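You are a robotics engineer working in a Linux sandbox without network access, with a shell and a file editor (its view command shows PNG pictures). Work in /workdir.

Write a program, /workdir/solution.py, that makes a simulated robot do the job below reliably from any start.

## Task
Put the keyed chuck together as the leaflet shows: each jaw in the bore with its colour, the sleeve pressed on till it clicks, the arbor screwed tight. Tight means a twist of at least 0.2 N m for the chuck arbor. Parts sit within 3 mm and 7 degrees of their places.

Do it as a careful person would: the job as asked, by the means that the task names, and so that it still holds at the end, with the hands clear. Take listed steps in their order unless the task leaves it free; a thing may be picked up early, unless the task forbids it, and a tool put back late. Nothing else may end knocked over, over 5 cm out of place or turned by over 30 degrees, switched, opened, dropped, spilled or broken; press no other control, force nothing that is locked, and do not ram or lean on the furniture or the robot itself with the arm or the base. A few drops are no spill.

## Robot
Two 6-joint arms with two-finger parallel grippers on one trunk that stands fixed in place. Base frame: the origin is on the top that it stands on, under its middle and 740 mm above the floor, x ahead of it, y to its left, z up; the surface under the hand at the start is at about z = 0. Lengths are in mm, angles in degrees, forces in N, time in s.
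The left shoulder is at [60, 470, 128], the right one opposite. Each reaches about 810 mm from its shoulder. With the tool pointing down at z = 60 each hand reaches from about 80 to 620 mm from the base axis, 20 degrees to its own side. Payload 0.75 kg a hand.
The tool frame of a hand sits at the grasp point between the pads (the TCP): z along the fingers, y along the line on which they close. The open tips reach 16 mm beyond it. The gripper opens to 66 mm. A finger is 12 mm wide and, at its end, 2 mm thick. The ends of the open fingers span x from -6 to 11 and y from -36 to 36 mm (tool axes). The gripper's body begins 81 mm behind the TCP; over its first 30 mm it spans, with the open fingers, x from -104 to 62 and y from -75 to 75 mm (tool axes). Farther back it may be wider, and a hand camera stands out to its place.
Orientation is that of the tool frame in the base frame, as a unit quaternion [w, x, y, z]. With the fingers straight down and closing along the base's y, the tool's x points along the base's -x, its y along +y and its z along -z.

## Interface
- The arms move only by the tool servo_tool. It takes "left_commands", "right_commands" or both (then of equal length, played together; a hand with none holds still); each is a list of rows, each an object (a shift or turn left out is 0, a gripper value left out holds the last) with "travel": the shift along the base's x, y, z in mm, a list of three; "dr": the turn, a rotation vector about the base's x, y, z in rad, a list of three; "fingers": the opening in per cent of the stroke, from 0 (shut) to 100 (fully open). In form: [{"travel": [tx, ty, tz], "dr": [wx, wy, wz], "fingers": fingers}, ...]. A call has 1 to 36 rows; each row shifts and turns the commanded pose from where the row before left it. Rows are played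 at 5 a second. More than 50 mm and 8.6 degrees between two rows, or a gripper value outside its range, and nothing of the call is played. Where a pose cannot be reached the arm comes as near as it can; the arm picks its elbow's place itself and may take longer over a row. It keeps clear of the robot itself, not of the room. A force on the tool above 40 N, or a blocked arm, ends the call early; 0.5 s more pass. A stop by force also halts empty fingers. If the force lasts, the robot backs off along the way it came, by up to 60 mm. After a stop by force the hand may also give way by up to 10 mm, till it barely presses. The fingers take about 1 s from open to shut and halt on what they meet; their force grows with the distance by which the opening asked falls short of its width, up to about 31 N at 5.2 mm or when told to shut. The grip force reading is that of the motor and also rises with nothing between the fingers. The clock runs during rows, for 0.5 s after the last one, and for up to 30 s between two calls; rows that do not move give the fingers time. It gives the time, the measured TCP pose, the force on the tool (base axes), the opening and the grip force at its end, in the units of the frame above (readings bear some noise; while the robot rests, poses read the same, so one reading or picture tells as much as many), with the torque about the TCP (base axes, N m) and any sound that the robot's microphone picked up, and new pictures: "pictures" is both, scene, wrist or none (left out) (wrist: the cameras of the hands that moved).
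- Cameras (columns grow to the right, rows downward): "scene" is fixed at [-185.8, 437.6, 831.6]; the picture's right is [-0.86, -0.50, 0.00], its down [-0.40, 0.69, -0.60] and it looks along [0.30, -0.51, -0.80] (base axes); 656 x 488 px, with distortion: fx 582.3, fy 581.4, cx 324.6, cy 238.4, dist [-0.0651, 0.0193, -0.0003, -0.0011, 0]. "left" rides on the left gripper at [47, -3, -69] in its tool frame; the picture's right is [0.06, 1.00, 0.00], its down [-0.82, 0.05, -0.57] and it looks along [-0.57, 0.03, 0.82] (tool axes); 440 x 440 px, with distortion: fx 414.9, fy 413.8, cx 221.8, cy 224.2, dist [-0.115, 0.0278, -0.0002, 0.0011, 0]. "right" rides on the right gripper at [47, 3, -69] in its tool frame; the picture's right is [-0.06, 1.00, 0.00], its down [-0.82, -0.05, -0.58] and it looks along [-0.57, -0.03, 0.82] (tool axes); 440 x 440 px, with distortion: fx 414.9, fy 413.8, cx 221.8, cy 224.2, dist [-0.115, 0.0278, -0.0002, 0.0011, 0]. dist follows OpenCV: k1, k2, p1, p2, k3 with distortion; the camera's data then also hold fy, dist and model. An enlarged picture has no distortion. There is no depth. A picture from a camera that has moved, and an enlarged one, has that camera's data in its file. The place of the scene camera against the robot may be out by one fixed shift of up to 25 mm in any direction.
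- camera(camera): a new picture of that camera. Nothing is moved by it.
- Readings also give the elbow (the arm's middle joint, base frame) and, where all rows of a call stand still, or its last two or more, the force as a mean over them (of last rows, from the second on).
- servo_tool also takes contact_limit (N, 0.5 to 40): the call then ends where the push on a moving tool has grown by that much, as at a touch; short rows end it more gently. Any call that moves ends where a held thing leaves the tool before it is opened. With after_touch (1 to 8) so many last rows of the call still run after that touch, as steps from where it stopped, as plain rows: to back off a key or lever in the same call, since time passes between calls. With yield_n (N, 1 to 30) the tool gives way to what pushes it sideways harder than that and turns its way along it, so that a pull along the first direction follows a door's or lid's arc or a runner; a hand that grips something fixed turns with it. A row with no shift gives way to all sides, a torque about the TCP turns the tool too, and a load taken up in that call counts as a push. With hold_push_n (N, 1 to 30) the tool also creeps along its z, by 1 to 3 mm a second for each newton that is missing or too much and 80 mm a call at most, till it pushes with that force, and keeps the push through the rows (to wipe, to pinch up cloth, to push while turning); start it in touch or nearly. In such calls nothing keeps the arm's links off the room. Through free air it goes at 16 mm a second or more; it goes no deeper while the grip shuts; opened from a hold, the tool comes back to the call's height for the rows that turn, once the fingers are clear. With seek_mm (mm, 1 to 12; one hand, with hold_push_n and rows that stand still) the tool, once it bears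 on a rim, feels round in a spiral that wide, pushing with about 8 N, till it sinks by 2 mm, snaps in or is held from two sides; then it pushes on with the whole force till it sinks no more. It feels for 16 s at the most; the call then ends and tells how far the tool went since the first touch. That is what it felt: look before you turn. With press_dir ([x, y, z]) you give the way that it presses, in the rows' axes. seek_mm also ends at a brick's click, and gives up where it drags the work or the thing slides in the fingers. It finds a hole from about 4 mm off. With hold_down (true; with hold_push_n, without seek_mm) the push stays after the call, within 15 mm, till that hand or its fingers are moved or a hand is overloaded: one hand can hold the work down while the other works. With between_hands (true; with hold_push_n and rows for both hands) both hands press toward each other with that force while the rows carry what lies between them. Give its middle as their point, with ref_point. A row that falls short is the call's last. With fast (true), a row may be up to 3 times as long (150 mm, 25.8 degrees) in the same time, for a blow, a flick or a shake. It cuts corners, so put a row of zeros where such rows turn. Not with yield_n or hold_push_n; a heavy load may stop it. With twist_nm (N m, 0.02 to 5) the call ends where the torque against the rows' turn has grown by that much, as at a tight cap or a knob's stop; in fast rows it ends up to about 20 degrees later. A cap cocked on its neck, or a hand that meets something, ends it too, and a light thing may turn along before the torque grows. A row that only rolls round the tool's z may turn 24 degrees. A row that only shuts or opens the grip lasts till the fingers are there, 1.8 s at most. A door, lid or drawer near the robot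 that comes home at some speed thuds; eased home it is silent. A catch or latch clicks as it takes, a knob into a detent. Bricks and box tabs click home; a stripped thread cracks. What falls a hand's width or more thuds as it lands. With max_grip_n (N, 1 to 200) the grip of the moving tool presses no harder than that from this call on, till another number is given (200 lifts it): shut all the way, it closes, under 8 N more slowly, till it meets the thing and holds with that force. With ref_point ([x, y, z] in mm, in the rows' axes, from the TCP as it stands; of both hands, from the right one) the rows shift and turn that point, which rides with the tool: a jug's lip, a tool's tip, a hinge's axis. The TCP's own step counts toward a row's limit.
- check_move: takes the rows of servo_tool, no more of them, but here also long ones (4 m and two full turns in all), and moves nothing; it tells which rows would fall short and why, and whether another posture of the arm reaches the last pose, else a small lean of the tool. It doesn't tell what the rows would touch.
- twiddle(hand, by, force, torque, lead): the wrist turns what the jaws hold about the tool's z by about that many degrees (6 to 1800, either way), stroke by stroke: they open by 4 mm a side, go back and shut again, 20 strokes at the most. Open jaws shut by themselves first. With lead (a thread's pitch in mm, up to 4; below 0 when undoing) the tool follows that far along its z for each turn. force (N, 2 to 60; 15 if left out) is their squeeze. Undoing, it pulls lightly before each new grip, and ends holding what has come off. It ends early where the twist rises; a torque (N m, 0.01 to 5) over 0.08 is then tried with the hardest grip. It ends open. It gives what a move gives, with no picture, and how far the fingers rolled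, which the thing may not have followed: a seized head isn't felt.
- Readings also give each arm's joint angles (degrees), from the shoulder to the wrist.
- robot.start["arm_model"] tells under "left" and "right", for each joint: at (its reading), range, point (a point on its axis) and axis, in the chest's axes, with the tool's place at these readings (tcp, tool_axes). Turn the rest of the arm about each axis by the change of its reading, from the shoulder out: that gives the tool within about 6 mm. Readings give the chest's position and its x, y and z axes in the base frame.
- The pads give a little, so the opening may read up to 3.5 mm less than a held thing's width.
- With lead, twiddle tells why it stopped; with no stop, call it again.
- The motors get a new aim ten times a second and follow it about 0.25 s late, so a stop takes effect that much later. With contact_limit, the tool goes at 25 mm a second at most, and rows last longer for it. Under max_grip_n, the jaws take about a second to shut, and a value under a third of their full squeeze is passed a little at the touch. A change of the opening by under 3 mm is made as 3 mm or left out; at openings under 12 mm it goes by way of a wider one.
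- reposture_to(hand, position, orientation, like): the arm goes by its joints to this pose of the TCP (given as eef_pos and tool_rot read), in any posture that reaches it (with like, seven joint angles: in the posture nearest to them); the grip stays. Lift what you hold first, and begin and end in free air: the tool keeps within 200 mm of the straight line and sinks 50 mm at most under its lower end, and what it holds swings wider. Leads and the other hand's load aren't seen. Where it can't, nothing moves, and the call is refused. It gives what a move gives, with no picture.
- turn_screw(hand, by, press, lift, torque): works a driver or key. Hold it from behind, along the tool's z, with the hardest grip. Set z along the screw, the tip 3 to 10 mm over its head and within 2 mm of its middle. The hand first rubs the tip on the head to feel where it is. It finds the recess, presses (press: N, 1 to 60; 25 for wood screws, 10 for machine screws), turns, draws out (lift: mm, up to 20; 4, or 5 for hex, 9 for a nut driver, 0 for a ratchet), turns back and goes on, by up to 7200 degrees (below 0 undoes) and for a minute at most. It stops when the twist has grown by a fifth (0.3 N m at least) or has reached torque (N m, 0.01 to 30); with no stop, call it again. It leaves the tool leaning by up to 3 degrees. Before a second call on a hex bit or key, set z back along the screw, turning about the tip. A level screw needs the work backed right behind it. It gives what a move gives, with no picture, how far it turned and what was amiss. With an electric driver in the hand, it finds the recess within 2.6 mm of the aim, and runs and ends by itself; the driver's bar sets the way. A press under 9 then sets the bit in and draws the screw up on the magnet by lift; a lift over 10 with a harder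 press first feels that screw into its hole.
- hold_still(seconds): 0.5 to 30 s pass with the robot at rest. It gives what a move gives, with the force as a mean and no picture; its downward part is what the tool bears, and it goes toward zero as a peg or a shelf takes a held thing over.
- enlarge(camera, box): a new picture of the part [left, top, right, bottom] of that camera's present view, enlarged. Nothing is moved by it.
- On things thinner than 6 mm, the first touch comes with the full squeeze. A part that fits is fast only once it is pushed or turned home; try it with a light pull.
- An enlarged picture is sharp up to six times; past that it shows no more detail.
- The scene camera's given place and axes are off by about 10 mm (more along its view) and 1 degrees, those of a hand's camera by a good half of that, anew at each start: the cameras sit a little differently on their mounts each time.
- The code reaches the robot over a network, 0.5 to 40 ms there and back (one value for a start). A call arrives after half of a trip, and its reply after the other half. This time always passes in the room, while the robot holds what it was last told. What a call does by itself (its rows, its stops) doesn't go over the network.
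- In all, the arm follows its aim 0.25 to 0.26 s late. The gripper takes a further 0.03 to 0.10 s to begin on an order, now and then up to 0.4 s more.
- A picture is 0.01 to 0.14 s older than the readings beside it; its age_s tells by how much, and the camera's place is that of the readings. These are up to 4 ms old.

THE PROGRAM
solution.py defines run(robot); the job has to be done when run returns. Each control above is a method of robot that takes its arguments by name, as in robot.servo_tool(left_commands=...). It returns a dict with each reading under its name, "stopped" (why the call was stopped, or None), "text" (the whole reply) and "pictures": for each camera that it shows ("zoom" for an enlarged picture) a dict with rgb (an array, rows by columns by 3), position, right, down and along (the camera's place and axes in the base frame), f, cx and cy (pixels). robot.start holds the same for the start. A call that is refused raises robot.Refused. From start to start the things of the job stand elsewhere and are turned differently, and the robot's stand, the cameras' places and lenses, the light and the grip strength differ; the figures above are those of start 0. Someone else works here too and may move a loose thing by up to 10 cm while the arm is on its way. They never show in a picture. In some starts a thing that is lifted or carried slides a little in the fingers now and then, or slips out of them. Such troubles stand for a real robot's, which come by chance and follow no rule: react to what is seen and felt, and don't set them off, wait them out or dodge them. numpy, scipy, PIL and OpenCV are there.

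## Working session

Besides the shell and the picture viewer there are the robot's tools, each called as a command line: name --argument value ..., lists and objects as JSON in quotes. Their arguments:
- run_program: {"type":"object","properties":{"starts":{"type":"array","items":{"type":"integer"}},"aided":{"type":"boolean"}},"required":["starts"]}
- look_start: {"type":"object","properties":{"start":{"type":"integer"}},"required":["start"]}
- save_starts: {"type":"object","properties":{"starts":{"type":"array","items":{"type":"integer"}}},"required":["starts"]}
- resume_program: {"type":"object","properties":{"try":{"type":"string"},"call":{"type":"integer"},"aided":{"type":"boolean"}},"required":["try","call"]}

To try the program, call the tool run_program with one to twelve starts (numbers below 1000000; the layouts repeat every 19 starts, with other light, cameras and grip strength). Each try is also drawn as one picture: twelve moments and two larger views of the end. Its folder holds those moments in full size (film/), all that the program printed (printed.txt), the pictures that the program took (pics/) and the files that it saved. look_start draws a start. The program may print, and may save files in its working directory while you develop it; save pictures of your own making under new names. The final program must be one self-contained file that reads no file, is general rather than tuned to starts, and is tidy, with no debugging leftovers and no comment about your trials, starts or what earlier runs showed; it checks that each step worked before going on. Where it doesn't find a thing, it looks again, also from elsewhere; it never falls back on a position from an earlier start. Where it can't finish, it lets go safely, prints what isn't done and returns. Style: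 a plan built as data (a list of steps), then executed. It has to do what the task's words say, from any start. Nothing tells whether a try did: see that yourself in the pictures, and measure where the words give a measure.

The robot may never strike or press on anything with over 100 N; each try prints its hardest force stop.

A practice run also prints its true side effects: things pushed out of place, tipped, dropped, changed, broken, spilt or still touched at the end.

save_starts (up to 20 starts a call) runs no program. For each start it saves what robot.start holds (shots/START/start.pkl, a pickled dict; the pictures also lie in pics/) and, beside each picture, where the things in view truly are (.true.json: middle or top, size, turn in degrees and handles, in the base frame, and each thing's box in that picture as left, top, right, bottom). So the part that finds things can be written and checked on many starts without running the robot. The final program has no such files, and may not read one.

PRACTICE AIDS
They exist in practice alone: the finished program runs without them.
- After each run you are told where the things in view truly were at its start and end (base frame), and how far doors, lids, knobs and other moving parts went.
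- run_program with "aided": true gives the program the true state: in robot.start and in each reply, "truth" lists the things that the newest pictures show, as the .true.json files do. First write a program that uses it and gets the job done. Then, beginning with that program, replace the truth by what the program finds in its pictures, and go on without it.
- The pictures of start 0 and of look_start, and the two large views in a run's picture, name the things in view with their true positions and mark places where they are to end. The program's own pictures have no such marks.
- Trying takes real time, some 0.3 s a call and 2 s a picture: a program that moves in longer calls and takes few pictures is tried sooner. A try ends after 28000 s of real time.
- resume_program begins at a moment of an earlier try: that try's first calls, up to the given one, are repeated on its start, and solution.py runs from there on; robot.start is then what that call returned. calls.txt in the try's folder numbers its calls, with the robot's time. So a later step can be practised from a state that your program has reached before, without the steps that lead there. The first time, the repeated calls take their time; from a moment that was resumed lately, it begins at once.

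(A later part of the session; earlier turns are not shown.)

```bash
cd /workdir && cat src/g_world.py
```

```text
# ---------------------------------------------------------------- the parts, their grasps and their ways into the chuck

Grasp = collections.namedtuple('Grasp', 'pose site width cost final')


def grasps_at(sites, width, depths, final=True, extra=0, best=8, aside=2.5, step=7.5):
    """Grasps about sites whose y is the line of closing, at all pitches, with the site at several spots on the pads.

    At a pitch of 35, the camera looks down the site's z. Only a `final` grasp will do for fitting the part.
    """
    return [Grasp(site @ turn(Y, pitch) @ DOWN @ shift(-x, 0, -depth), site[:3, 3], width,
                  extra + final * min(abs(pitch - best) / 30, 2) ** 2 + abs(x) / 4 + (depth - depths[0]) / 2, final)
            for site in sites for pitch in np.arange(180, -180, -step) for depth in depths for x in (0, -aside, aside)]


def jaw_grasps():
    grasps = grasps_at([shift(0, 0, 48)], 9, (10, 13.5)) + grasps_at([shift(0, 0, 46)], 9, (14.5,), extra=5, aside=3.5)
    slants = [angle(grasp.pose[:3, :3] @ (-.51, 0, .86), -Z) for grasp in grasps]
    grasps = [grasp._replace(cost=grasp.cost + 3 * ramp(slant, 22, 4) + 2 * (slant > 48)) for grasp, slant in zip(grasps, slants)]
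    askew = [shift(0, 0, z) @ turn(X, skew) for z in (14, 30, 46) for skew in (-20, 0, 20)]
    return grasps + grasps_at(askew, 10, (14,), False, 4, aside=3.5, step=15)


def overhang(grip):
    """How far the fingers stand out beyond the end faces of a nut half, with the grip at this pose in the half's frame."""
    pads = np.vstack([finger_corners(48, depth, side)[::2] for depth in (0, 5, 10) for side in (1, -1)])
    return -apply(grip, pads)[:, 0].min()


def half_grasps():
    def wall(roll):
        return [turn(Z, at) @ shift(22.7, 0, 6.5) @ turn(Y, 7 + roll) @ turn(Z, flip) for at in range(-75, 76, 15) for flip in (-90, 90)]

    across = [shift(3, 0, 6) @ turn(Z, flip) for flip in (0, 180)]
    askew = [shift(1.2, 0, 6) @ turn(Z, flip + skew) for flip in (0, 180) for skew in (-9, 9)]
    faces = [turn(Z, at) @ shift(22.7, 0, 5) @ turn(X, flip) for at in (-76, 76) for flip in (-90, 90)]
    final = grasps_at(across, 49, (12, 13.5), aside=2) + grasps_at(askew, 49, (12.5,), extra=1)
    return ([grasp._replace(cost=grasp.cost + 3 * ramp(overhang(grasp.pose), 3.5, 9)) for grasp in final] + grasps_at(faces, 10, (12, 14), False, 3)
            + grasps_at(wall(0), 3.8, (13,), False, 1.5, step=10) + grasps_at(wall(-15) + wall(15), 4.2, (13,), False, 5, step=12))


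def arbor_grasps():
    faces = [shift(9.5, 0, 22) @ turn(Y, 90) @ turn(Z, flip) for flip in (-90, 90)]
    return (grasps_at([shift(0, 0, 22)], 26, (8, 11, 13.5), best=35) + grasps_at([shift(0, 0, 40)], 12, (11, 13.5), False, 2, step=12)
            + grasps_at(faces, 16, (13.5,), False, 3, step=180))


class Part:
    """A loose part. `seats` are its places in the body's frame; `way` gives its offsets from a seat, far to near.

    It is aimed to within `play`, pushed in with `push`, and may stop `short` of the way's end.
    """

    def __init__(self, name, kind, shape, grasps, seats, way, play, push, short=2, force=200, side='left'):
        self.name, self.kind, self.shape, self.grasps, self.seats, self.way = name, kind, shape, grasps, seats, way
        self.play, self.push, self.short, self.force, self.side = play, push, short, force, side
        self.pose, self.seat, self.on_body, self.fast = None, None, None, False
        self.leads, self.last_y = [], 245 * SIDES[side]
        self.spins = np.array([turn(Z, spin) for spin in (range(0, 360, 10) if shape.round else [0])])

    def middle(self):
        return apply(self.pose, self.shape.middle)

    def astray(self):
        """How far the part is from its seat, in mm and degrees."""
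        off = inv(self.seat) @ self.on_body
        return norm(apply(off, self.shape.middle) - self.shape.middle), angle(off[:3, 2], Z) if self.shape.round else gap(off, np.eye(4))[1]


def nut_seats(yaw):
    return [shift(0, 0, COLLAR) @ turn(Z, yaw + side) for side in (0, 180)]


def make_parts():
    parts = []
    for colour, azimuth in BORES.items():
        seat = turn(Z, azimuth) @ shift(BORE_RADIUS, 0, COLLAR) @ turn(Y, BORE_LEAN) @ shift(0, 0, -33)
        parts.append(Part(colour + ' jaw', 'jaw', jaw_shape(colour), jaw_grasps(), [seat],
                          [shift(6, 0, 49), shift(.6, 0, 37), shift(0, 0, 16)], 1, 5, short=4))
    for name in ('first nut half', 'second nut half'):
        parts.append(Part(name, 'half', HALF, half_grasps(), nut_seats(0),
                          [shift(17, 0, 25), shift(14, 0, 2.5), shift(.6, 0, 1.5)], .9, 5, force=12))
    parts.append(Part('sleeve', 'sleeve', SLEEVE, grasps_at([shift(0, 0, 26)], 55, (9,), best=22), [shift(0, 0, FLANGE + .5)],
                      [shift(0, 0, 49), shift(0, 0, 18.5), shift(0, 0, 5)], .7, 12, short=3, side='right'))
    parts.append(Part('back ring', 'ring', RING, grasps_at([shift(0, 0, 2.5)], 32, (13.5, 15), best=15), [shift(0, 0, SHOULDER)],
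                      [shift(0, 0, 16), shift(0, 0, 6.5), shift(0, 0, 1.5)], .5, 8, side='right'))
    parts.append(Part('arbor', 'arbor', ARBOR, arbor_grasps(), [shift(0, 0, SPIGOT - 13.7)],
                      [shift(0, 0, 28), shift(0, 0, 16.5), shift(0, 0, 7.5)], .5, 6, side='right'))
    return parts


# How a part that has been let go may lie off its seat.
STRAYS = {
    'jaw': [shift(0, 0, z) for z in range(0, 31, 3)],
    'half': [shift(x, y, 0) @ turn(Z, yaw) for x, y, yaw in lattice((-1, 2, 5, 8), (-3, 0, 3), (-12, 0, 12))],
    'sleeve': [shift(0, 0, z) for z in range(0, 21, 4)],
    'ring': [shift(0, 0, z) for z in (0, 2.5, 5)],
    'arbor': [shift(0, 0, z) for z in range(0, 16, 3)],
}


def column(profile):
    top = max(z for _, z in profile)
    return Shape([], [], [Lathe([(0, 0), *profile, (0, top)])], (0, 0, top / 2), np.hypot(profile[0][0], top / 2))


class World:
    """What is known to stand on the table, and the zones round the arms' bases that the robot keeps its hands out of."""

    def __init__(self):
        self.parts, self.body = make_parts(), None
        post, base = column([(52, 0), (52, 42), (36, 42), (36, 120), (12, 330)]), column([(104, 0), (104, 18), (66, 18), (66, 170)])
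        self.fixed = {'post': (post, np.eye(4)), 'left base': (base, shift(60, 470, 0)), 'right base': (base, shift(60, -470, 0))}
        self.zones = [(column([(113, 0), (113, 82), (60, 100)]), shift(60, 470 * side, 0)) for side in SIDES.values()]

    def part(self, name):
        return next(part for part in self.parts if part.name == name)

    def halves(self):
        return [part for part in self.parts if part.kind == 'half']

    def move_body(self, pose):
        self.body = pose
        for part in self.parts:
            if part.on_body is not None:
                part.pose = pose @ part.on_body

    def fitted(self, body):
        return [(part.shape, body @ part.on_body) for part in self.parts if part.on_body is not None]

    def things(self, *skip):
        body = [(BODY, self.body)] if self.body is not None and BODY not in skip else []
        fixed = [thing for thing in self.fixed.values() if thing[0] not in skip]
        return [*fixed, *body, *((p.shape, p.pose) for p in self.parts if p.pose is not None and p not in skip)]

    def holders(self, part):
        """The poses in which a part stands in the holes, or on the peg, of the boards."""
        spots = {'jaw': [('left board', (x, 45, 9)) for x in (-55, 0, 55)], 'ring': [('right board', (48, -40, 17))],
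                 'arbor': [('right board', (10, 45, 11))]}
        return [self.fixed[board][1] @ shift(spot) for board, spot in spots.get(part.kind, ())]

    def free_spot(self, side, part):
        """A flat place on one side, on the table or on a board, with as much room round it as can be had."""
        spots = lattice(np.arange(130, 291, 10), side * np.arange(120, 381, 10), (0, 9))
        ground, air = rings((1, 3), (14, 3), (26, 3), (36, 3), pitch=9), rings((20, 26), (40, 26), (60, 26), (100, 190), pitch=14)
        flat = np.abs(self.clearance(spots[:, None] + ground, part) - 3).max(1) < 1
        room = self.clearance(spots[:, None] + air, part).min(1)
        return spots[(100 * flat + np.minimum(room, 17) - norm(spots - (205, 260 * side, 0), axis=1) / 15).argmax()]

    def clearance(self, points, *skip, far=25, zones=()):
        """Each point's distance from the table and from the things on it, up to `far`."""
        flat = points.reshape(-1, 3)
        clear = np.minimum(flat[:, 2], far)
        for shape, pose in (*self.things(*skip), *zones):
            offset = flat - apply(pose, shape.middle)
            near = np.flatnonzero(np.einsum('ij,ij->i', offset, offset) < (shape.reach + far) ** 2)
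            if len(near):
                clear[near] = np.minimum(clear[near], shape.distance(apply(inv(pose), flat[near])))
        return clear.reshape(points.shape[:-1])

    def room(self, poses, points, *skip, zones=()):
        """The least clearance of the points when carried to each of a stack of poses."""
        least = [self.clearance(points @ np.swapaxes(some[:, :3, :3], 1, 2) + some[:, None, :3, 3], *skip, zones=zones).min(1)
                 for some in np.array_split(poses, 1 + len(poses) // 400) if len(some)]
        return np.concatenate([np.zeros(0), *least])

    def hand_room(self, poses, width, *skip):
        """Clearance of a hand at each pose; its bulk is kept farther off than its fingers."""
        fingers, bulk = (self.room(poses, points, *skip, zones=self.zones) for points in hand_points(round(width)))
        return np.minimum(fingers, bulk - 3)

    def load_room(self, hand, poses, width):
        """Clearance of a hand, together with what it holds, at each pose."""
        room = self.hand_room(poses, width)
        return room if hand.held is None else np.minimum(room, self.room(poses @ hand.hold, hand.held.shape.points))

    def grounded(self, part, pose):
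        """The pose, laid flat if it nearly is, and raised or lowered onto what bears the part."""
        for held in self.holders(part):
            if gap(pose, held)[0] < 4 and angle(pose[:3, 2], Z) < 8:
                return shift(0, 0, held[2, 3] - pose[2, 3]) @ frame(align(pose[:3, 2], Z)[:3, :3] @ pose[:3, :3], pose[:3, 3])
        up = Z * np.sign(pose[2, 2])
        if angle(pose[:3, 2], up) < 6:
            middle = apply(pose, part.shape.middle)
            pose = shift(middle) @ align(pose[:3, 2], up) @ shift(-middle) @ pose
        rises = np.arange(-5, 5.1, .25)
        free = self.room(np.array([shift(0, 0, rise) @ pose for rise in rises]), part.shape.points, part) > -.2
        return shift(0, 0, rises[free.argmax()]) @ pose if free.any() and not free[0] else pose

    def merit(self, part, match):
        """The quality of a match, less for a pose that floats above, or sinks into, whatever could bear it."""
        points = apply(match.pose, part.shape.points)
        clear = self.clearance(points, part)
        if part.kind in ('jaw', 'arbor') and match.pose[2, 2] > .7:
            clear = np.where(part.shape.points[:, 2] < 24, np.maximum(clear, 0), clear)
        return quality(match) * (1 - .5 * ramp(abs(clear.min()), 2.5, 8))


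# ---------------------------------------------------------------- planning

NEVER = 1e6


def pose_costs(world, hand, poses, widths, *skip, need=.8):
    """What it costs to have the hand at each pose with its fingers at each of the widths.

    `need` is the least room that will do, in mm for the hand and in degrees for the joints.
    """
    q = hand.joints(poses)
    margin = hand.margin(q)
    cost = np.where((margin > need) & (poses[:, 2, 2] < -.3), 6 * ramp(margin, 5, -5) + hand.misgivings(q), NEVER)
    for width in widths:
        live = np.flatnonzero(cost < NEVER)
        room = world.hand_room(poses[live], width, *skip)
        cost[live] += np.where(room > need, 16 * ramp(room, 4, -4) ** 2 + ramp(room, 12, 0), NEVER)
    return cost / len(widths)


def opening(width):
    return min(width + 13, STROKE)


def upright_frame(part, pose):
    """The same pose of a round part, spun so that its own y lies level."""
    if not part.shape.round or abs(pose[2, 2]) > .9999:
        return pose
    return pose @ turn(Z, heading(pose[2, :2]))


def reach_costs(world, hand, part, pose, grasps, need=.4):
    """For each grasp, the cost of taking or leaving the part lying in this pose, and the best pose of the grip."""
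    spun = upright_frame(part, pose) @ part.spins
    grips = (spun[None] @ np.array([grasp.pose for grasp in grasps])[:, None]).reshape(-1, 4, 4)
    widths, cost = np.repeat([grasp.width for grasp in grasps], len(spun)), np.full(len(grips), NEVER)
    for width in {part.grasps[0].width} if part.kind == 'jaw' and pose[2, 2] > .9 else set(widths):
        live = np.flatnonzero((widths == width) & (np.abs(grips[:, 2, 1]) < .75) & (grips[:, 2, 2] < -.5))
        cost[live] = pose_costs(world, hand, grips[live], (opening(width), width), part, need=need)
        live = live[cost[live] < NEVER / 9]
        cost[live] += pose_costs(world, hand, grips[live] @ shift(0, 0, -30), (opening(width),), part, need=need) / 2
    cost = (cost + 3 * (1 + grips[:, 2, 2]) + 4 * grips[:, 2, 1] ** 2).reshape(len(grasps), -1)
    return cost.min(1), grips.reshape(len(grasps), -1, 4, 4)[np.arange(len(grasps)), cost.argmin(1)]


def free_seats(world, part):
    return [seat for seat in part.seats if not any(other.seat is not None and other is not part and other.kind == part.kind
                                                   and np.allclose(other.seat, seat) for other in world.parts)]


def seat_costs(world, hand, part, grasps, need=.3):
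    """For each grasp, the cost of bringing the part into the chuck, with the best seat and spin."""
    options = [(seat, spin) for seat in free_seats(world, part) for spin in part.spins]
    holds = np.array([grasp.pose for grasp in grasps])[:, None]
    cost = np.repeat([0 if grasp.final else NEVER for grasp in grasps], len(options)).astype(float)
    width = next((grasp.width for grasp in grasps if grasp.final), 0)
    twin = world.halves() if part.kind == 'half' else []
    for offset, back, extra in ((part.way[-1], 0, 4), (part.way[-1], 25, 4), (part.way[0], 0, 0)):
        poses = (np.array([world.body @ seat @ offset @ spin for seat, spin in options])[None] @ holds).reshape(-1, 4, 4)
        live = np.flatnonzero(cost < NEVER / 9)
        cost[live] += pose_costs(world, hand, poses[live] @ shift(0, 0, -back), (width + extra,), part, *twin, need=need) / 2
    cost += 3 * (1 + poses[:, 2, 2]) + np.abs(hand.joints(poses)[:, 5]) / 150
    cost = cost.reshape(len(grasps), -1)
    return cost.min(1), [options[k] for k in cost.argmin(1)]


def choose_nut_seats(world, hands):
    """Turns the split of the nut from its place as little as it takes for the hands to bring both halves."""
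    half, options = copy.copy(world.halves()[0]), []
    grasps = [grasp for grasp in half.grasps if grasp.final and grasp.pose[2, 2] < -.75]
    for yaw in (0, 15, -15, 30, -30, 45, -45, 60, -60):
        if options and min(options)[0] < abs(yaw) / 6 + 3:
            break
        cost = abs(yaw) / 6
        for seat in nut_seats(yaw):
            half.seats = [seat]
            cost += (seat_costs(world, hands[half.side], half, grasps)[0] + [grasp.cost for grasp in grasps]).min()
        options.append((cost, yaw))
    for half in world.halves():
        half.seats = nut_seats(min(options)[1])


def resting_places(world, hand, part, slant=0):
    """Poses in which a part can be laid down on the hand's side of the table.

    With a `slant` (up to 1) they are tipped toward the way the part is held, and it is left to fall flat by itself.
    """
    ups = {'jaw': [X], 'half': [Z, -X], 'sleeve': [Z, X], 'ring': [Z], 'arbor': [X]}[part.kind]
    if slant:
        ups = [unit((1 - slant) * ups[0] - slant * hand.hold[2, :3])]
    spot, taken = world.free_spot(hand.side, part), [other.pose for other in world.parts if other.pose is not None]
    holes = [hole for hole in world.holders(part) if part.kind == 'jaw' and all(gap(hole, other)[0] > 15 for other in taken)]
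    poses = sum(ways_to_lie(part.shape, [(up, 0) for up in ups], 30), [])
    return holes + [shift(spot - apply(pose, part.shape.middle) * (1, 1, 0)) @ pose for pose in poses]


Move = collections.namedtuple('Move', 'cost hand grasp grip rests')


def easiest_move(world, hands, part, need=0):
    """The easiest way to take a part, to be laid down again wherever it can go."""
    moves = []
    for hand in hands:
        cost, grips = reach_costs(world, hand, part, part.pose, part.grasps, need)
        k = (cost + [grasp.cost for grasp in part.grasps]).argmin()
        moves.append(Move(cost[k] + part.grasps[k].cost, hand, part.grasps[k], grips[k], []))
    move = min(moves, key=lambda move: move.cost)
    if move.cost >= NEVER / 9 and need < 0:
        raise Trouble('no hand can take the %s' % part.name)
    return move if move.cost < NEVER / 9 else easiest_move(world, hands, part, -2.5)


def best_move(world, hands, part, need=.4):
    """How to take a part next: for the chuck at once or, where that is awkward, to be laid down at `rests` first."""
    detour, grasps, moves, able = 7, part.grasps, [], []
    own = np.array([grasp.cost for grasp in grasps])
    for hand in hands:
        now, grips = reach_costs(world, hand, part, part.pose, grasps, need)
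        if now.min() < NEVER / 9:
            now, later = now + own + 3 * (hand.side * part.middle()[1] < 0), seat_costs(world, hand, part, grasps)[0]
            k = (now + later).argmin()
            moves.append(Move((now + later)[k], hand, grasps[k], grips[k], None))
            able.append((hand, now, grips, later))
    for hand, now, grips, later in able:
        if min(move.cost for move in moves) < min(now) + min(own + later) + detour:
            break
        places = resting_places(world, hand, part)
        reach = np.array([reach_costs(world, hand, part, place, grasps)[0] for place in places])
        value = (reach + own + later).min(1)
        for _ in range(2):
            value = np.minimum(value, (reach + own + (reach + value[:, None]).min(0)).min(1) + detour)
        total = now + reach + value[:, None] + detour
        j, k = np.unravel_index(total.argmin(), total.shape)
        moves.append(Move(total[j, k], hand, grasps[k], grips[k], [places[j]]))
    moves = [move for move in moves if move.cost < NEVER / 9]
    if moves:
        return min(moves, key=lambda move: move.cost)
    return best_move(world, hands, part, -1.2) if need > 0 else easiest_move(world, hands, part)


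def best_orbit(world, hands, centre, depth, widths, skip, sweeps, bias=np.zeros_like):
    """The hand, and its grips from first to last in the frame of `centre`, for turning something about that frame's z.

    `sweeps` lists turns in degrees with what each costs; `bias` gives the cost of beginning at each azimuth.
    """
    azimuths, leans, options = np.arange(0, 360, 5), np.arange(-40, 41, 5), []

    def grip(azimuth, lean):
        return turn(Z, azimuth) @ turn(Y, lean) @ DOWN @ shift(0, 0, -depth)

    poses = centre @ np.array([grip(azimuth, lean) for lean, azimuth in lattice(leans, azimuths)])
    for name, hand in hands.items():
        cost = (pose_costs(world, hand, poses, widths, *skip, need=.2) + 5 * (1 + poses[:, 2, 2])
                + pose_costs(world, hand, poses @ shift(0, 0, -25), widths[:1], *skip, need=.2) / 2).reshape(len(leans), -1)
        for sweep, extra in sweeps:
            steps = np.int32(np.sign(sweep)) * np.arange(2 + int(abs(sweep) / 5 - .1))
            total = np.max([np.roll(cost, -step, 1) for step in steps], 0) + bias(azimuths) + extra + (hand.side * hand.pose[1, 3] > 370)
            i, k = np.unravel_index(total.argmin(), total.shape)
            options.append((total[i, k], name, leans[i], azimuths[k], sweep))
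    cost, name, lean, azimuth, sweep = min(options)
    if cost >= NEVER / 9:
        raise Trouble('no hand can turn round the chuck')
    return hands[name], np.array([grip(azimuth + gone, lean) for gone in np.linspace(0, sweep, 2 + int(abs(sweep) / 7.5))])


def overhead(x, y, z, lean=35):
    """A pose of the grip; with this lean, the camera looks straight down."""
    return shift(x, y, z) @ turn(Y, lean) @ DOWN


def route(world, hand, goal, width=None):
    """Joint waypoints to a pose, backed off and lifted at both ends as far as it takes to pass clear of everything."""
    width = max(hand.width, width or 0)

    def room(corners):
        """The clearance along a path, and the degrees gone."""
        path = np.vstack([np.linspace(a, b, 2 + int(np.abs(a - b).max() / 2)) for a, b in zip(corners, corners[1:])])
        poses = np.array([hand.pose_at(q) for q in path])
        allowed = hand.margin(path) > min(-1.5, hand.margin(hand.q) - .2)
        return np.where(allowed, world.load_room(hand, poses, width), -NEVER), np.r_[0, np.cumsum(np.abs(np.diff(path, axis=0)).max(1))]

    def free(corners, berth=12):
        clear, gone = room(corners)
        first, last = (end - 1 - .3 * abs(end) for end in clear[[0, -1]])
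        return clear[-1] > -NEVER and (clear >= np.minimum(berth, np.minimum(first + gone / 2, last + (gone[-1] - gone) / 2))).all()

    def near(pose):
        return np.clip(hand.joints(pose), JOINT_LOW, JOINT_HIGH)

    def backed_off(pose):
        for distance, way in itertools.product((0, 20, 40, 65), (-pose[:3, 2], Z, pose[:3, 0], -pose[:3, 0])):
            corners = [hand.joints(pose), near(shift(distance * way) @ pose)]
            if room(corners)[0][-1] > 20 and free(corners):
                return hand.pose_at(corners[1])
        return pose

    if hand.margin(hand.joints(goal)) < -1.5:
        raise Trouble('a pose is out of reach')
    inner, outer = overhead(180, 180 * hand.side, 270, 20), overhead(200, 360 * hand.side, 260, 15)
    for berth, back, via in itertools.product((12, 6), (False, True), ([], [inner], [outer], [outer, inner], [inner, outer])):
        ends = [backed_off(pose) if back else pose for pose in (hand.pose, goal)]
        for lift in (0, 15, 30, 50, 75, 105, 140):
            floor = min(pose[2, 3] for pose in ends) + lift
            lifted = [shift(0, 0, max(floor - pose[2, 3], lift / 3)) @ pose for pose in ends if lift]
            corners = [*map(near, ends[:back] + lifted[:1] + via + lifted[1:] + ends[1:1 + back]), hand.joints(goal)]
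            if free([hand.q, *corners], berth):
                return corners
    hand.balks.append(hand.joints(goal))
    raise Trouble('no free way for the %s arm' % hand.name)


def viewpoint(world, hand, target, distance, tilt, unlike=(), skip=()):
    """A free pose of the grip that shows the target from about this tilt, and from another side than `unlike`."""
    cameras = np.array([shift(target) @ turn(Z, azimuth) @ turn(Y, lean) @ turn(Z, roll - azimuth - 90) @ DOWN @ shift(0, 0, -distance)
                        for lean in (0, 12, 24, 36, 48) for azimuth in range(0, 360 if lean else 1, 30) for roll in range(0, 360, 30)])
    poses = cameras @ inv(hand.eye)
    q = hand.joints(poses)
    cost = (np.abs(np.degrees(np.arccos(np.clip(-cameras[:, 2, 2], -1, 1))) - tilt) / 8 + np.abs(q - hand.q).max(1) / 45
            + 2 * (1 + poses[:, 2, 2]) + NEVER * (hand.margin(q) < 2) + 2 * ramp(q[:, 2], 70, 40) + hand.misgivings(q))
    for view in unlike:
        cost += 8 * ramp(norm(cameras[:, :3, 2] - unit(target - view.pose[:3, 3]), axis=1), .6, 0)
    around = target + lattice(*[(-8, 8)] * 2, [4])
    for k in np.argsort(cost)[:60]:
        clear = world.hand_room(poses[k:k + 1], STROKE)[0]
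        hidden = sum(shape.hides(apply(inv(pose), around), apply(inv(pose), cameras[k, :3, 3])).sum() for shape, pose in world.things(*skip))
        cost[k] += hidden - 100 + 2 * ramp(clear, 22, 14) if clear > 14 else NEVER
    if cost.min() > 0:
        raise Trouble('no place from which the %s hand can look' % hand.name)
    return poses[cost.argmin()]
```

```bash
cd /workdir && sed -n 1,360p src/h_job.py
```

```text
# ---------------------------------------------------------------- the job

TWIST = .26
SCAN = [(205, 95), (85, 95), (85, 0), (205, 0), (205, -95), (85, -95)]
CLOSE_SCAN = [(260, 120), (170, 130), (70, 120), (70, 40), (170, 50), (260, 40), (260, -40), (170, -50), (70, -40), (70, -120), (170, -130),
              (260, -120)]


class Job:
    def __init__(self, robot):
        self.hands = {name: Hand(robot, name) for name in SIDES}
        self.calibration = Calibration({name: hand.model for name, hand in self.hands.items()})
        self.world, self.place, self.boards, self.overview, self.done = World(), None, {}, {}, set()

    # ------------------------------------------------------------ getting about

    def go(self, hand, pose, width=None):
        for other in self.hands.values():
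            if other is not hand and other.side * other.pose[1, 3] < 370:
                self.park(other)
        hand.play(route(self.world, hand, pose, width))

    def park(self, hand):
        hand.play(route(self.world, hand, overhead(210, 410 * hand.side, 260, 10)), pace=45)

    def look_at(self, hand, target, distance, tilt, unlike=(), skip=()):
        self.go(hand, viewpoint(self.world, hand, target, distance, tilt, unlike, skip), STROKE)
        if hand.width < STROKE - 5:
            hand.spread(STROKE)
        return hand.look()

    # ------------------------------------------------------------ finding things

    def survey(self):
        """Finds the fingers, the body, the boards and the leaflet, and learns the arms' errors."""
        for hand in self.hands.values():
            hand.play(hand.straight(shift(220, hand.pose[1, 3], 280) @ DOWN, overhead(210, 410 * hand.side, 260, 10), step=40), pace=45)
        for hand in self.hands.values():
            spots = ((110, 320), (195, 300), (195, 170), (100, 170), (190, 20))
            views = self.overview[hand.name] = self.sweep(hand, [(x, y * hand.side) for x, y in spots], 265)
            hand.eye, share = find_fingers([view.picture for view in views], hand.model.mount, hand.width)
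            if share < .5:
                raise Trouble('the %s fingers were not made out' % hand.name)
            self.measure(hand)
            self.find_board(hand)
        for hand in self.hands.values():
            self.see_body(self.look_at(hand, apply(self.world.body, 55 * Z), 200, 24, (), [BODY]))
        self.find_leaflet()

    def sweep(self, hand, spots, height):
        """Pictures from above those of the spots that the hand can get to."""
        views = []
        for x, y in spots:
            poses = np.array([overhead(x + aside, y, height + rise, lean)
                              for rise in (0, 35) for aside in (0, -25, 25, -50, 50) for lean in (35, 26, 16)])
            free = (hand.margin(hand.joints(poses)) > 1) & (self.world.hand_room(poses, hand.width) > 20)
            with contextlib.suppress(Trouble):
                if free.any():
                    self.go(hand, poses[free.argmax()])
                    views.append(hand.look())
        return views

    def measure(self, hand):
        """Learns an arm's errors from several looks at the body, all over again if they do not agree."""
        calibration, earlier, self.place = self.calibration, list(self.calibration.sightings), None
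        found = any(self.see_body(view) is not None for view in self.overviews(hand.name)[::-1])
        for _ in range(4):
            if not found:
                self.seek_body([hand])
            self.find_leaflet()
            views, place, seen = [], self.place, 0
            for tilt in (24, 36, 24, 36):
                views.append(self.look_at(hand, apply(self.world.body, 55 * Z), 215, tilt, views, [BODY]))
                seen += self.see_body(views[-1]) is not None
            if seen > 2 and self.place == place and calibration.strain(hand.name) < 4.5:
                return
            calibration.sightings, self.place, found = list(earlier), None, False
            calibration.solve()
        raise Trouble('the chuck body does not keep still')

    def overviews(self, *names):
        return [self.hands[name].place_view(view) for name in names for view in self.overview[name]]

    def find_leaflet(self):
        """Finds the line of the leaflet's foot, and then its ends along that line."""
        views = [view for view in self.overviews(*self.overview) if view.pose[0, 3] > 150]
        pose = find_flat(views, LEAFLET, (200, 420, -220, 220), [], range(-130, -49, 2)).pose
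        matches = [fit(views, LEAFLET, pose @ shift(x, 0, 0), ((1, 1, 3), 5), slop=(.7, 3)) for x in range(-150, 151, 10)]
        self.world.fixed['leaflet'] = LEAFLET, max(matches, key=lambda match: match.share * match.count ** .3).pose

    def find_board(self, hand):
        """Finds the board on a hand's side, which serves as a further landmark."""
        shape, calibration = JAW_BOARD if hand.side > 0 else SLEEVE_BOARD, self.calibration
        board = find_flat(self.overviews(hand.name), shape, (0, 280, *sorted(hand.side * np.array([80, 360]))), [(BODY, self.world.body)])
        if board.share < .45:
            raise Trouble('the board on the %s was not found' % hand.name)
        place = calibration.new_place(board.pose)
        self.boards[hand.name + ' board'] = shape, place
        for view in self.overview[hand.name][:4]:
            hand.place_view(view)
            match = fit([view], shape, view.slide(shape, calibration.pose(place), 20, scales=np.arange(.96, 1.041, .01)), (1.5, 5))
            if match.share > .55:
                calibration.add(calibration.sighting(view, match, place))
        self.update()

    def check_board(self, views, spot):
        """Takes note if the board on the side of a spot has been shifted; it then serves as a landmark no longer."""
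        name = 'left board' if spot[1] > 0 else 'right board'
        shape, pose = self.world.fixed[name]
        covers = self.world.things(shape)
        match = fit(views, shape, pose, ((.01, .01, 2), (6, 6, 1.5)), covers, guess=views[0].slide(shape, pose, 36, covers))
        if match.share < .4 and len(views) > 2:
            match = find_flat(views, shape, (-40, 320, spot[1] - 190, spot[1] + 190), covers)
        moved = shift(0, 0, pose[2, 3] - match.pose[2, 3]) @ match.pose
        if match.share > .55 and match.count > 60 and norm(apply(moved @ inv(pose), spot) - spot) > 3.5:
            self.boards.pop(name, None)
            self.world.fixed[name] = shape, moved

    def update(self):
        self.world.move_body(self.calibration.pose(self.place))
        self.world.fixed.update({name: (shape, self.calibration.pose(place)) for name, (shape, place) in self.boards.items()})

    def body_covers(self, view, pose):
        hand = view.hand
        return self.world.fitted(pose) + ([(hand.held.shape, view.grip @ hand.hold)] if hand.held else [])

    def see_body(self, view, search=True):
        """The body's pose as a view shows it, or None. What is seen also improves the arm's model."""
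        world, calibration, covers, match = self.world, self.calibration, functools.partial(self.body_covers, view), None
        if self.place is not None:
            guess = view.slide(BODY, world.body, 14 if search else 6, covers(world.body))
            match = fit([view], BODY, world.body, (1.5, 4) if search else (.5, 1.2), covers(guess), guess=guess)
        if search and (match is None or match.share < .55 or match.count < 60):
            match = max(filter(None, (match, find_body(view, covers))), key=quality, default=None)
        if match is None or match.share < .45 or match.count < 60 or angle(match.pose[:3, 2], Z) > 12:
            return None
        if self.place is None or calibration.surprise(calibration.sighting(view, match, self.place)) > 5.5:
            if not search:
                return None
            self.place = calibration.new_place(match.pose)
        calibration.add(calibration.sighting(view, match, self.place))
        self.update()
        view.hand.place_view(view)
        return fit([view], BODY, world.body, (.15, (.7, .7, .4)), covers(world.body), (4, 3, 2), slop=(.01, .05)).pose

    def seek_body(self, hands):
        """Looks for the body over the middle of the table, best with an empty hand."""
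        for hand in sorted(hands, key=lambda hand: (hand.held is not None, abs(hand.pose[1, 3]))):
            for y in (0, 70, -70):
                if any(self.see_body(view) is not None for view in self.sweep(hand, [(170, y)], 250)):
                    return
        raise Trouble('the chuck body was not found')

    def sight_body(self, hand, goal):
        """Looks at the body with the hand turned as at a pose near it, from where it shows past the hand's load."""
        world, view, options = self.world, copy.copy(self.overview[hand.name][0]), []
        offsets = lattice(*[np.arange(-66, 67, 22)] * 2, (0, 20, 45, 70))
        poses = np.array([shift(offset) @ goal for offset in offsets])
        free = (world.load_room(hand, poses, hand.width) > 9) & (hand.margin(hand.joints(poses)) > 0)
        for distance, k in sorted(zip(norm(offsets[free], axis=1) / 40, np.flatnonzero(free))):
            if options and min(options)[0] < distance - 6:
                break
            view.grip, view.pose, view.covers = poses[k], poses[k] @ hand.eye, [(fingers_shape(hand.width), poses[k])]
            options.append((distance - min(len(view.outline(BODY, world.body, self.body_covers(view, world.body))) / 40, 6), k))
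        if not options:
            raise Trouble('no place from which the %s hand can see the chuck' % hand.name)
        self.go(hand, poses[min(options)[1]])
        view = hand.look()
        if hand.held:
            self.see_hold(hand, view)
        return self.see_body(view)

    def approach(self, hand, goal):
        """Makes sure of the body from near a pose given in its frame; tells whether it stands where it was thought to."""
        before = self.world.body
        if self.sight_body(hand, before @ goal) is None:
            self.seek_body(self.hands.values())
            return False
        return alike(self.world.body, before, 8, 4)

    def scan(self, hand, middle, parts, spots=SCAN):
        """Looks for parts on the stretch of the table about y = middle: quickly for those that show clearly, then thoroughly."""
        world, box = self.world, (-70, 340, middle - 205, middle + 205)
        views = self.sweep(hand, [(x, middle + hand.side * y) for x, y in spots], 170)
        if middle:
            self.check_board(views, np.array([140, middle, 0]))
        for known, floors, places, least in (([*world.fixed.values(), (BODY, world.body)], (0, 9), 4, .52), ([], FLOORS, 12, .33)):
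            chart = Chart(views, box, 1.7, known)
            allowed = world.clearance(np.dstack([chart.grid, np.full(chart.grid.shape[:2], 25)]), JAW_BOARD, SLEEVE_BOARD, *world.parts) > 4
            for part in parts:
                if part.pose is None:
                    for other in world.parts:
                        if other.pose is not None and (known or other.shape is part.shape):
                            chart.forget(apply(other.pose, other.shape.points))
                    merit, covers = functools.partial(world.merit, part), world.things()
                    matches = find_part(chart, part.shape, ways_to_lie(part.shape, rests(part.kind, floors), 15), covers, merit, places, 7, allowed)
                    matches += [fit(views, part.shape, pose, (3, 2), covers, (5, 3, 2)) for pose in world.holders(part)]
                    part.leads = [match.pose for match in sorted(matches, key=merit, reverse=True)[:3] if merit(match) > least]
                    part.pose = part.leads.pop(0) if part.leads else None

    def find_parts(self):
        for hand in self.hands.values():
            self.scan(hand, 245 * hand.side, [part for part in self.world.parts if part.side == hand.name])

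    def nearer_hand(self, part, y):
        return self.hands[part.side if abs(y) < 110 else 'left' if y > 0 else 'right']

    def locate(self, part):
        """Makes sure of a part's pose; where it is not as expected, the table is searched."""
        stretches = sorted((245, 0, -245), key=lambda y: abs(y - part.last_y))
        for middle in (None, *stretches):
            if middle is not None:
                self.scan(self.nearer_hand(part, middle), middle, [part], CLOSE_SCAN)
            while part.pose is not None:
                if self.examine(self.nearer_hand(part, part.middle()[1]), part):
                    part.last_y, part.leads = part.middle()[1], []
                    return
                part.pose = part.leads.pop(0) if part.leads else None
        part.on_body = part.seat = free_seats(self.world, part)[0] if part.seat is None else part.seat
        raise Trouble('the %s was not found on the table' % part.name)

    def examine(self, hand, part):
        """Takes two close looks at where a part is thought to be; tells whether it is there."""
        world, middle, views = self.world, part.middle(), []
        for tilt in (12, 36):
            views.append(self.look_at(hand, middle, 165, tilt, views, [part.shape]))
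        self.check_board(views, middle)
        covers, merit = world.things(part), functools.partial(world.merit, part)
        chart = Chart(views, (middle[0] - 55, middle[0] + 55, middle[1] - 55, middle[1] + 55), 1)
        near, floors = norm(chart.grid - middle[:2], axis=2) < 22, FLOORS[:2 + (norm((middle - world.body[:3, 3])[:2]) < 90)]
        matches = find_part(chart, part.shape, [[part.pose]], covers, merit, 1, 1, near)
        if part.kind == 'half' or max(map(merit, matches), default=0) < .6:
            matches += find_part(chart, part.shape, ways_to_lie(part.shape, rests(part.kind, floors), 12), covers, merit, 2, 10, near)
        matches = [match for match in matches if merit(match) > .42]
        if matches:
            part.pose = world.grounded(part, max(matches, key=merit).pose)
        return bool(matches)

    # ------------------------------------------------------------ taking a part

    def pick(self, hand, part, grasp, grip):
        """Takes a part and lifts it."""
        hold = inv(grip) @ part.pose
        self.go(hand, grip @ shift(0, 0, -30), opening(grasp.width))
        hand.spread(opening(grasp.width))
        view, covers = hand.look(), self.world.things(part)
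        match = fit([view], part.shape, part.pose, (1.5, 1.5), covers, (6, 4, 3, 2), slop=(.01, .05),
                    guess=view.slide(part.shape, part.pose, 16, covers))
        if quality(match) < .35 or gap(match.pose, part.pose)[0] > 8:
            raise Trouble('the %s is no longer where it was' % part.name)
        grip = hand.reachable(match.pose @ inv(hold))
        hand.play(hand.straight(grip @ shift(0, 0, -14)), pace=12)
        hand.settle(grip @ shift(0, 0, -14), within=1.5)
        hand.play(hand.straight(grip), pace=6)
        hand.settle(grip, within=1.1, weights=(1, 1, 1))
        hand.squeeze(part.force)
        if not grasp.width - 5 < hand.width < grasp.width + 2:
            hand.spread(opening(grasp.width))
            self.withdraw(hand)
            raise Trouble('the fingers did not close properly on the %s' % part.name)
        hold = inv(hand.pose) @ match.pose
        hand.take(part, grasp, shift(0, apply(inv(grip) @ match.pose, grasp.site)[1] - apply(hold, grasp.site)[1], 0) @ hold)
        rise = part.pose[:3, 2] * 34 if part.kind in ('jaw', 'arbor') and part.pose[2, 2] > .9 else 22 * Z
        fitted, part.pose, part.on_body = part.on_body is not None, None, None
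        if fitted:
            self.draw_back(hand)
        else:
            part.seat = None
            hand.play(hand.straight(hand.reachable(shift(rise) @ hand.pose)), pace=8)
        self.see_hold(hand, hand.look())

    def see_hold(self, hand, view):
        """Finds how the part lies between the fingers; one that has shifted there gets a new first hold."""
        part, view = hand.held, copy.copy(view)
        if hand.lost_hold():
            raise Trouble('the %s slipped out of the fingers' % part.name)
        view.covers = [*view.covers, (BODY, self.world.body), *self.world.fitted(self.world.body)]
        hold, found = fit_hold(view, part.shape, hand.first_hold, hand.hold), find_hold(view, part.shape, hand.hold, hand.grasp.site)
        clarity, rival = evidence(view, part.shape, hold), evidence(view, part.shape, found)
        if rival > max(1.15 * clarity + (1.5 if clarity < .75 * hand.clarity else 6), 9):
            hand.first_hold, hold, clarity = found, found, rival
        if clarity > 4:
            hand.hold, hand.clarity = hold, clarity

    # ------------------------------------------------------------ bringing it to the chuck

    def present(self, hand, part):
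        """Chooses a seat for the held part and brings the part before it; returns the part's spin."""
        world = self.world
        for _ in range(4):
            cost, [(seat, spin)] = seat_costs(world, hand, part, [hand.grasp._replace(pose=inv(hand.hold))], -1.4)
            if cost[0] >= NEVER / 9:
                raise Trouble('the %s cannot be fitted as it is held' % part.name)
            if self.approach(hand, seat @ part.way[0] @ spin @ inv(hand.hold)):
                break
        else:
            raise Trouble('the chuck body does not keep still')
        part.seat = seat
        self.go(hand, world.body @ seat @ part.way[0] @ spin @ inv(hand.hold))
        return spin

    def aim(self, hand, body, pose, within):
        """Brings the held part to a pose in the body's frame and looks; returns the body's pose as it shows from there."""
        goal = hand.reachable(body @ pose @ inv(hand.hold))
        if gap(goal, hand.pose)[0] > 4:
            hand.play(hand.straight(goal), pace=8)
        hand.settle(goal, hand.hold[:3, 3], within)
        view = hand.look()
        self.see_hold(hand, view)
        seen = self.see_body(view, search=False)
        return body if seen is None else seen

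    def slide_in(self, hand, near, home, force, short=2):
        """Moves the held part along a line in short steps, pushing where it is held up; tells whether it got through."""
        point, length = hand.hold[:3, 3], gap(near, home)[0]
        way = unit(apply(home, point) - apply(near, point))
        for gone in np.r_[np.arange(7, length - 2, 7), length]:
            goal = blend(near, home, gone / length)
            for push in (0, force / 2, force):
                hand.play(hand.straight(goal, step=3), pace=3, touching=True, push=(push * way, point))
                if hand.miss(goal, point) @ way < 2:
                    break
            else:
                break
        through = hand.miss(home, point) @ way < short
        hand.relax()
        return through

    def lower(self, hand, part):
        """Brings the held part onto its seat. If it shifts in the fingers on the way, it is drawn back and presented anew."""
        planned = None
        for nudge in ((0, 0), (0, 0), (0, 0), (1, 0), (-.5, .9), (-.5, -.9), (-1.4, 0), (.7, -1.2), (.7, 1.2)):
            if planned is None or not alike(hand.hold, planned, 5, 7):
                self.draw_back(hand)
                spin, planned = self.present(hand, part), hand.hold
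                far, near, home = (part.seat @ offset @ spin for offset in part.way)
                if part.kind == 'half' and any(half.on_body is not None for half in self.world.halves()):
                    home = home @ shift(max(overhang(inv(planned)) / 2 - 1, 0), 0, 0)
                body = self.aim(hand, self.world.body, far, 2)
            if alike(hand.hold, planned, 5, 7):
                body = self.aim(hand, body, near, 1.5)
            if alike(hand.hold, planned, 5, 7):
                start, goal = (hand.reachable(shift(*nudge, 0) @ body @ pose @ inv(hand.hold)) for pose in (near, home))
                hand.settle(start, hand.hold[:3, 3], part.play, weights=(1, 1, .3))
                through = self.slide_in(hand, start, goal, part.push, part.short)
                if through and part.kind in ('half', 'sleeve'):
                    hand.settle(goal, apply(hand.hold, 2 * part.shape.middle * Z), .8, weights=(1, 1, .3))
                self.see_hold(hand, hand.look())
                off = inv(body @ home) @ hand.pose @ hand.hold
                if through and norm(off[:2, 3]) < 4.5 and off[2, 3] < part.short + 3 and angle(off[:3, 2], Z) < 9:
                    return
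        raise Trouble('the %s does not go into its place' % part.name)

    def draw_back(self, hand):
        """Draws the held part clear of its seat, the way it came; one that sticks is let go where it is."""
        part = hand.held
        for offset in part.way[1::-1] if part.seat is not None else ():
            seat, here = self.world.body @ part.seat, (hand.pose @ hand.hold)[:3, 3]
```

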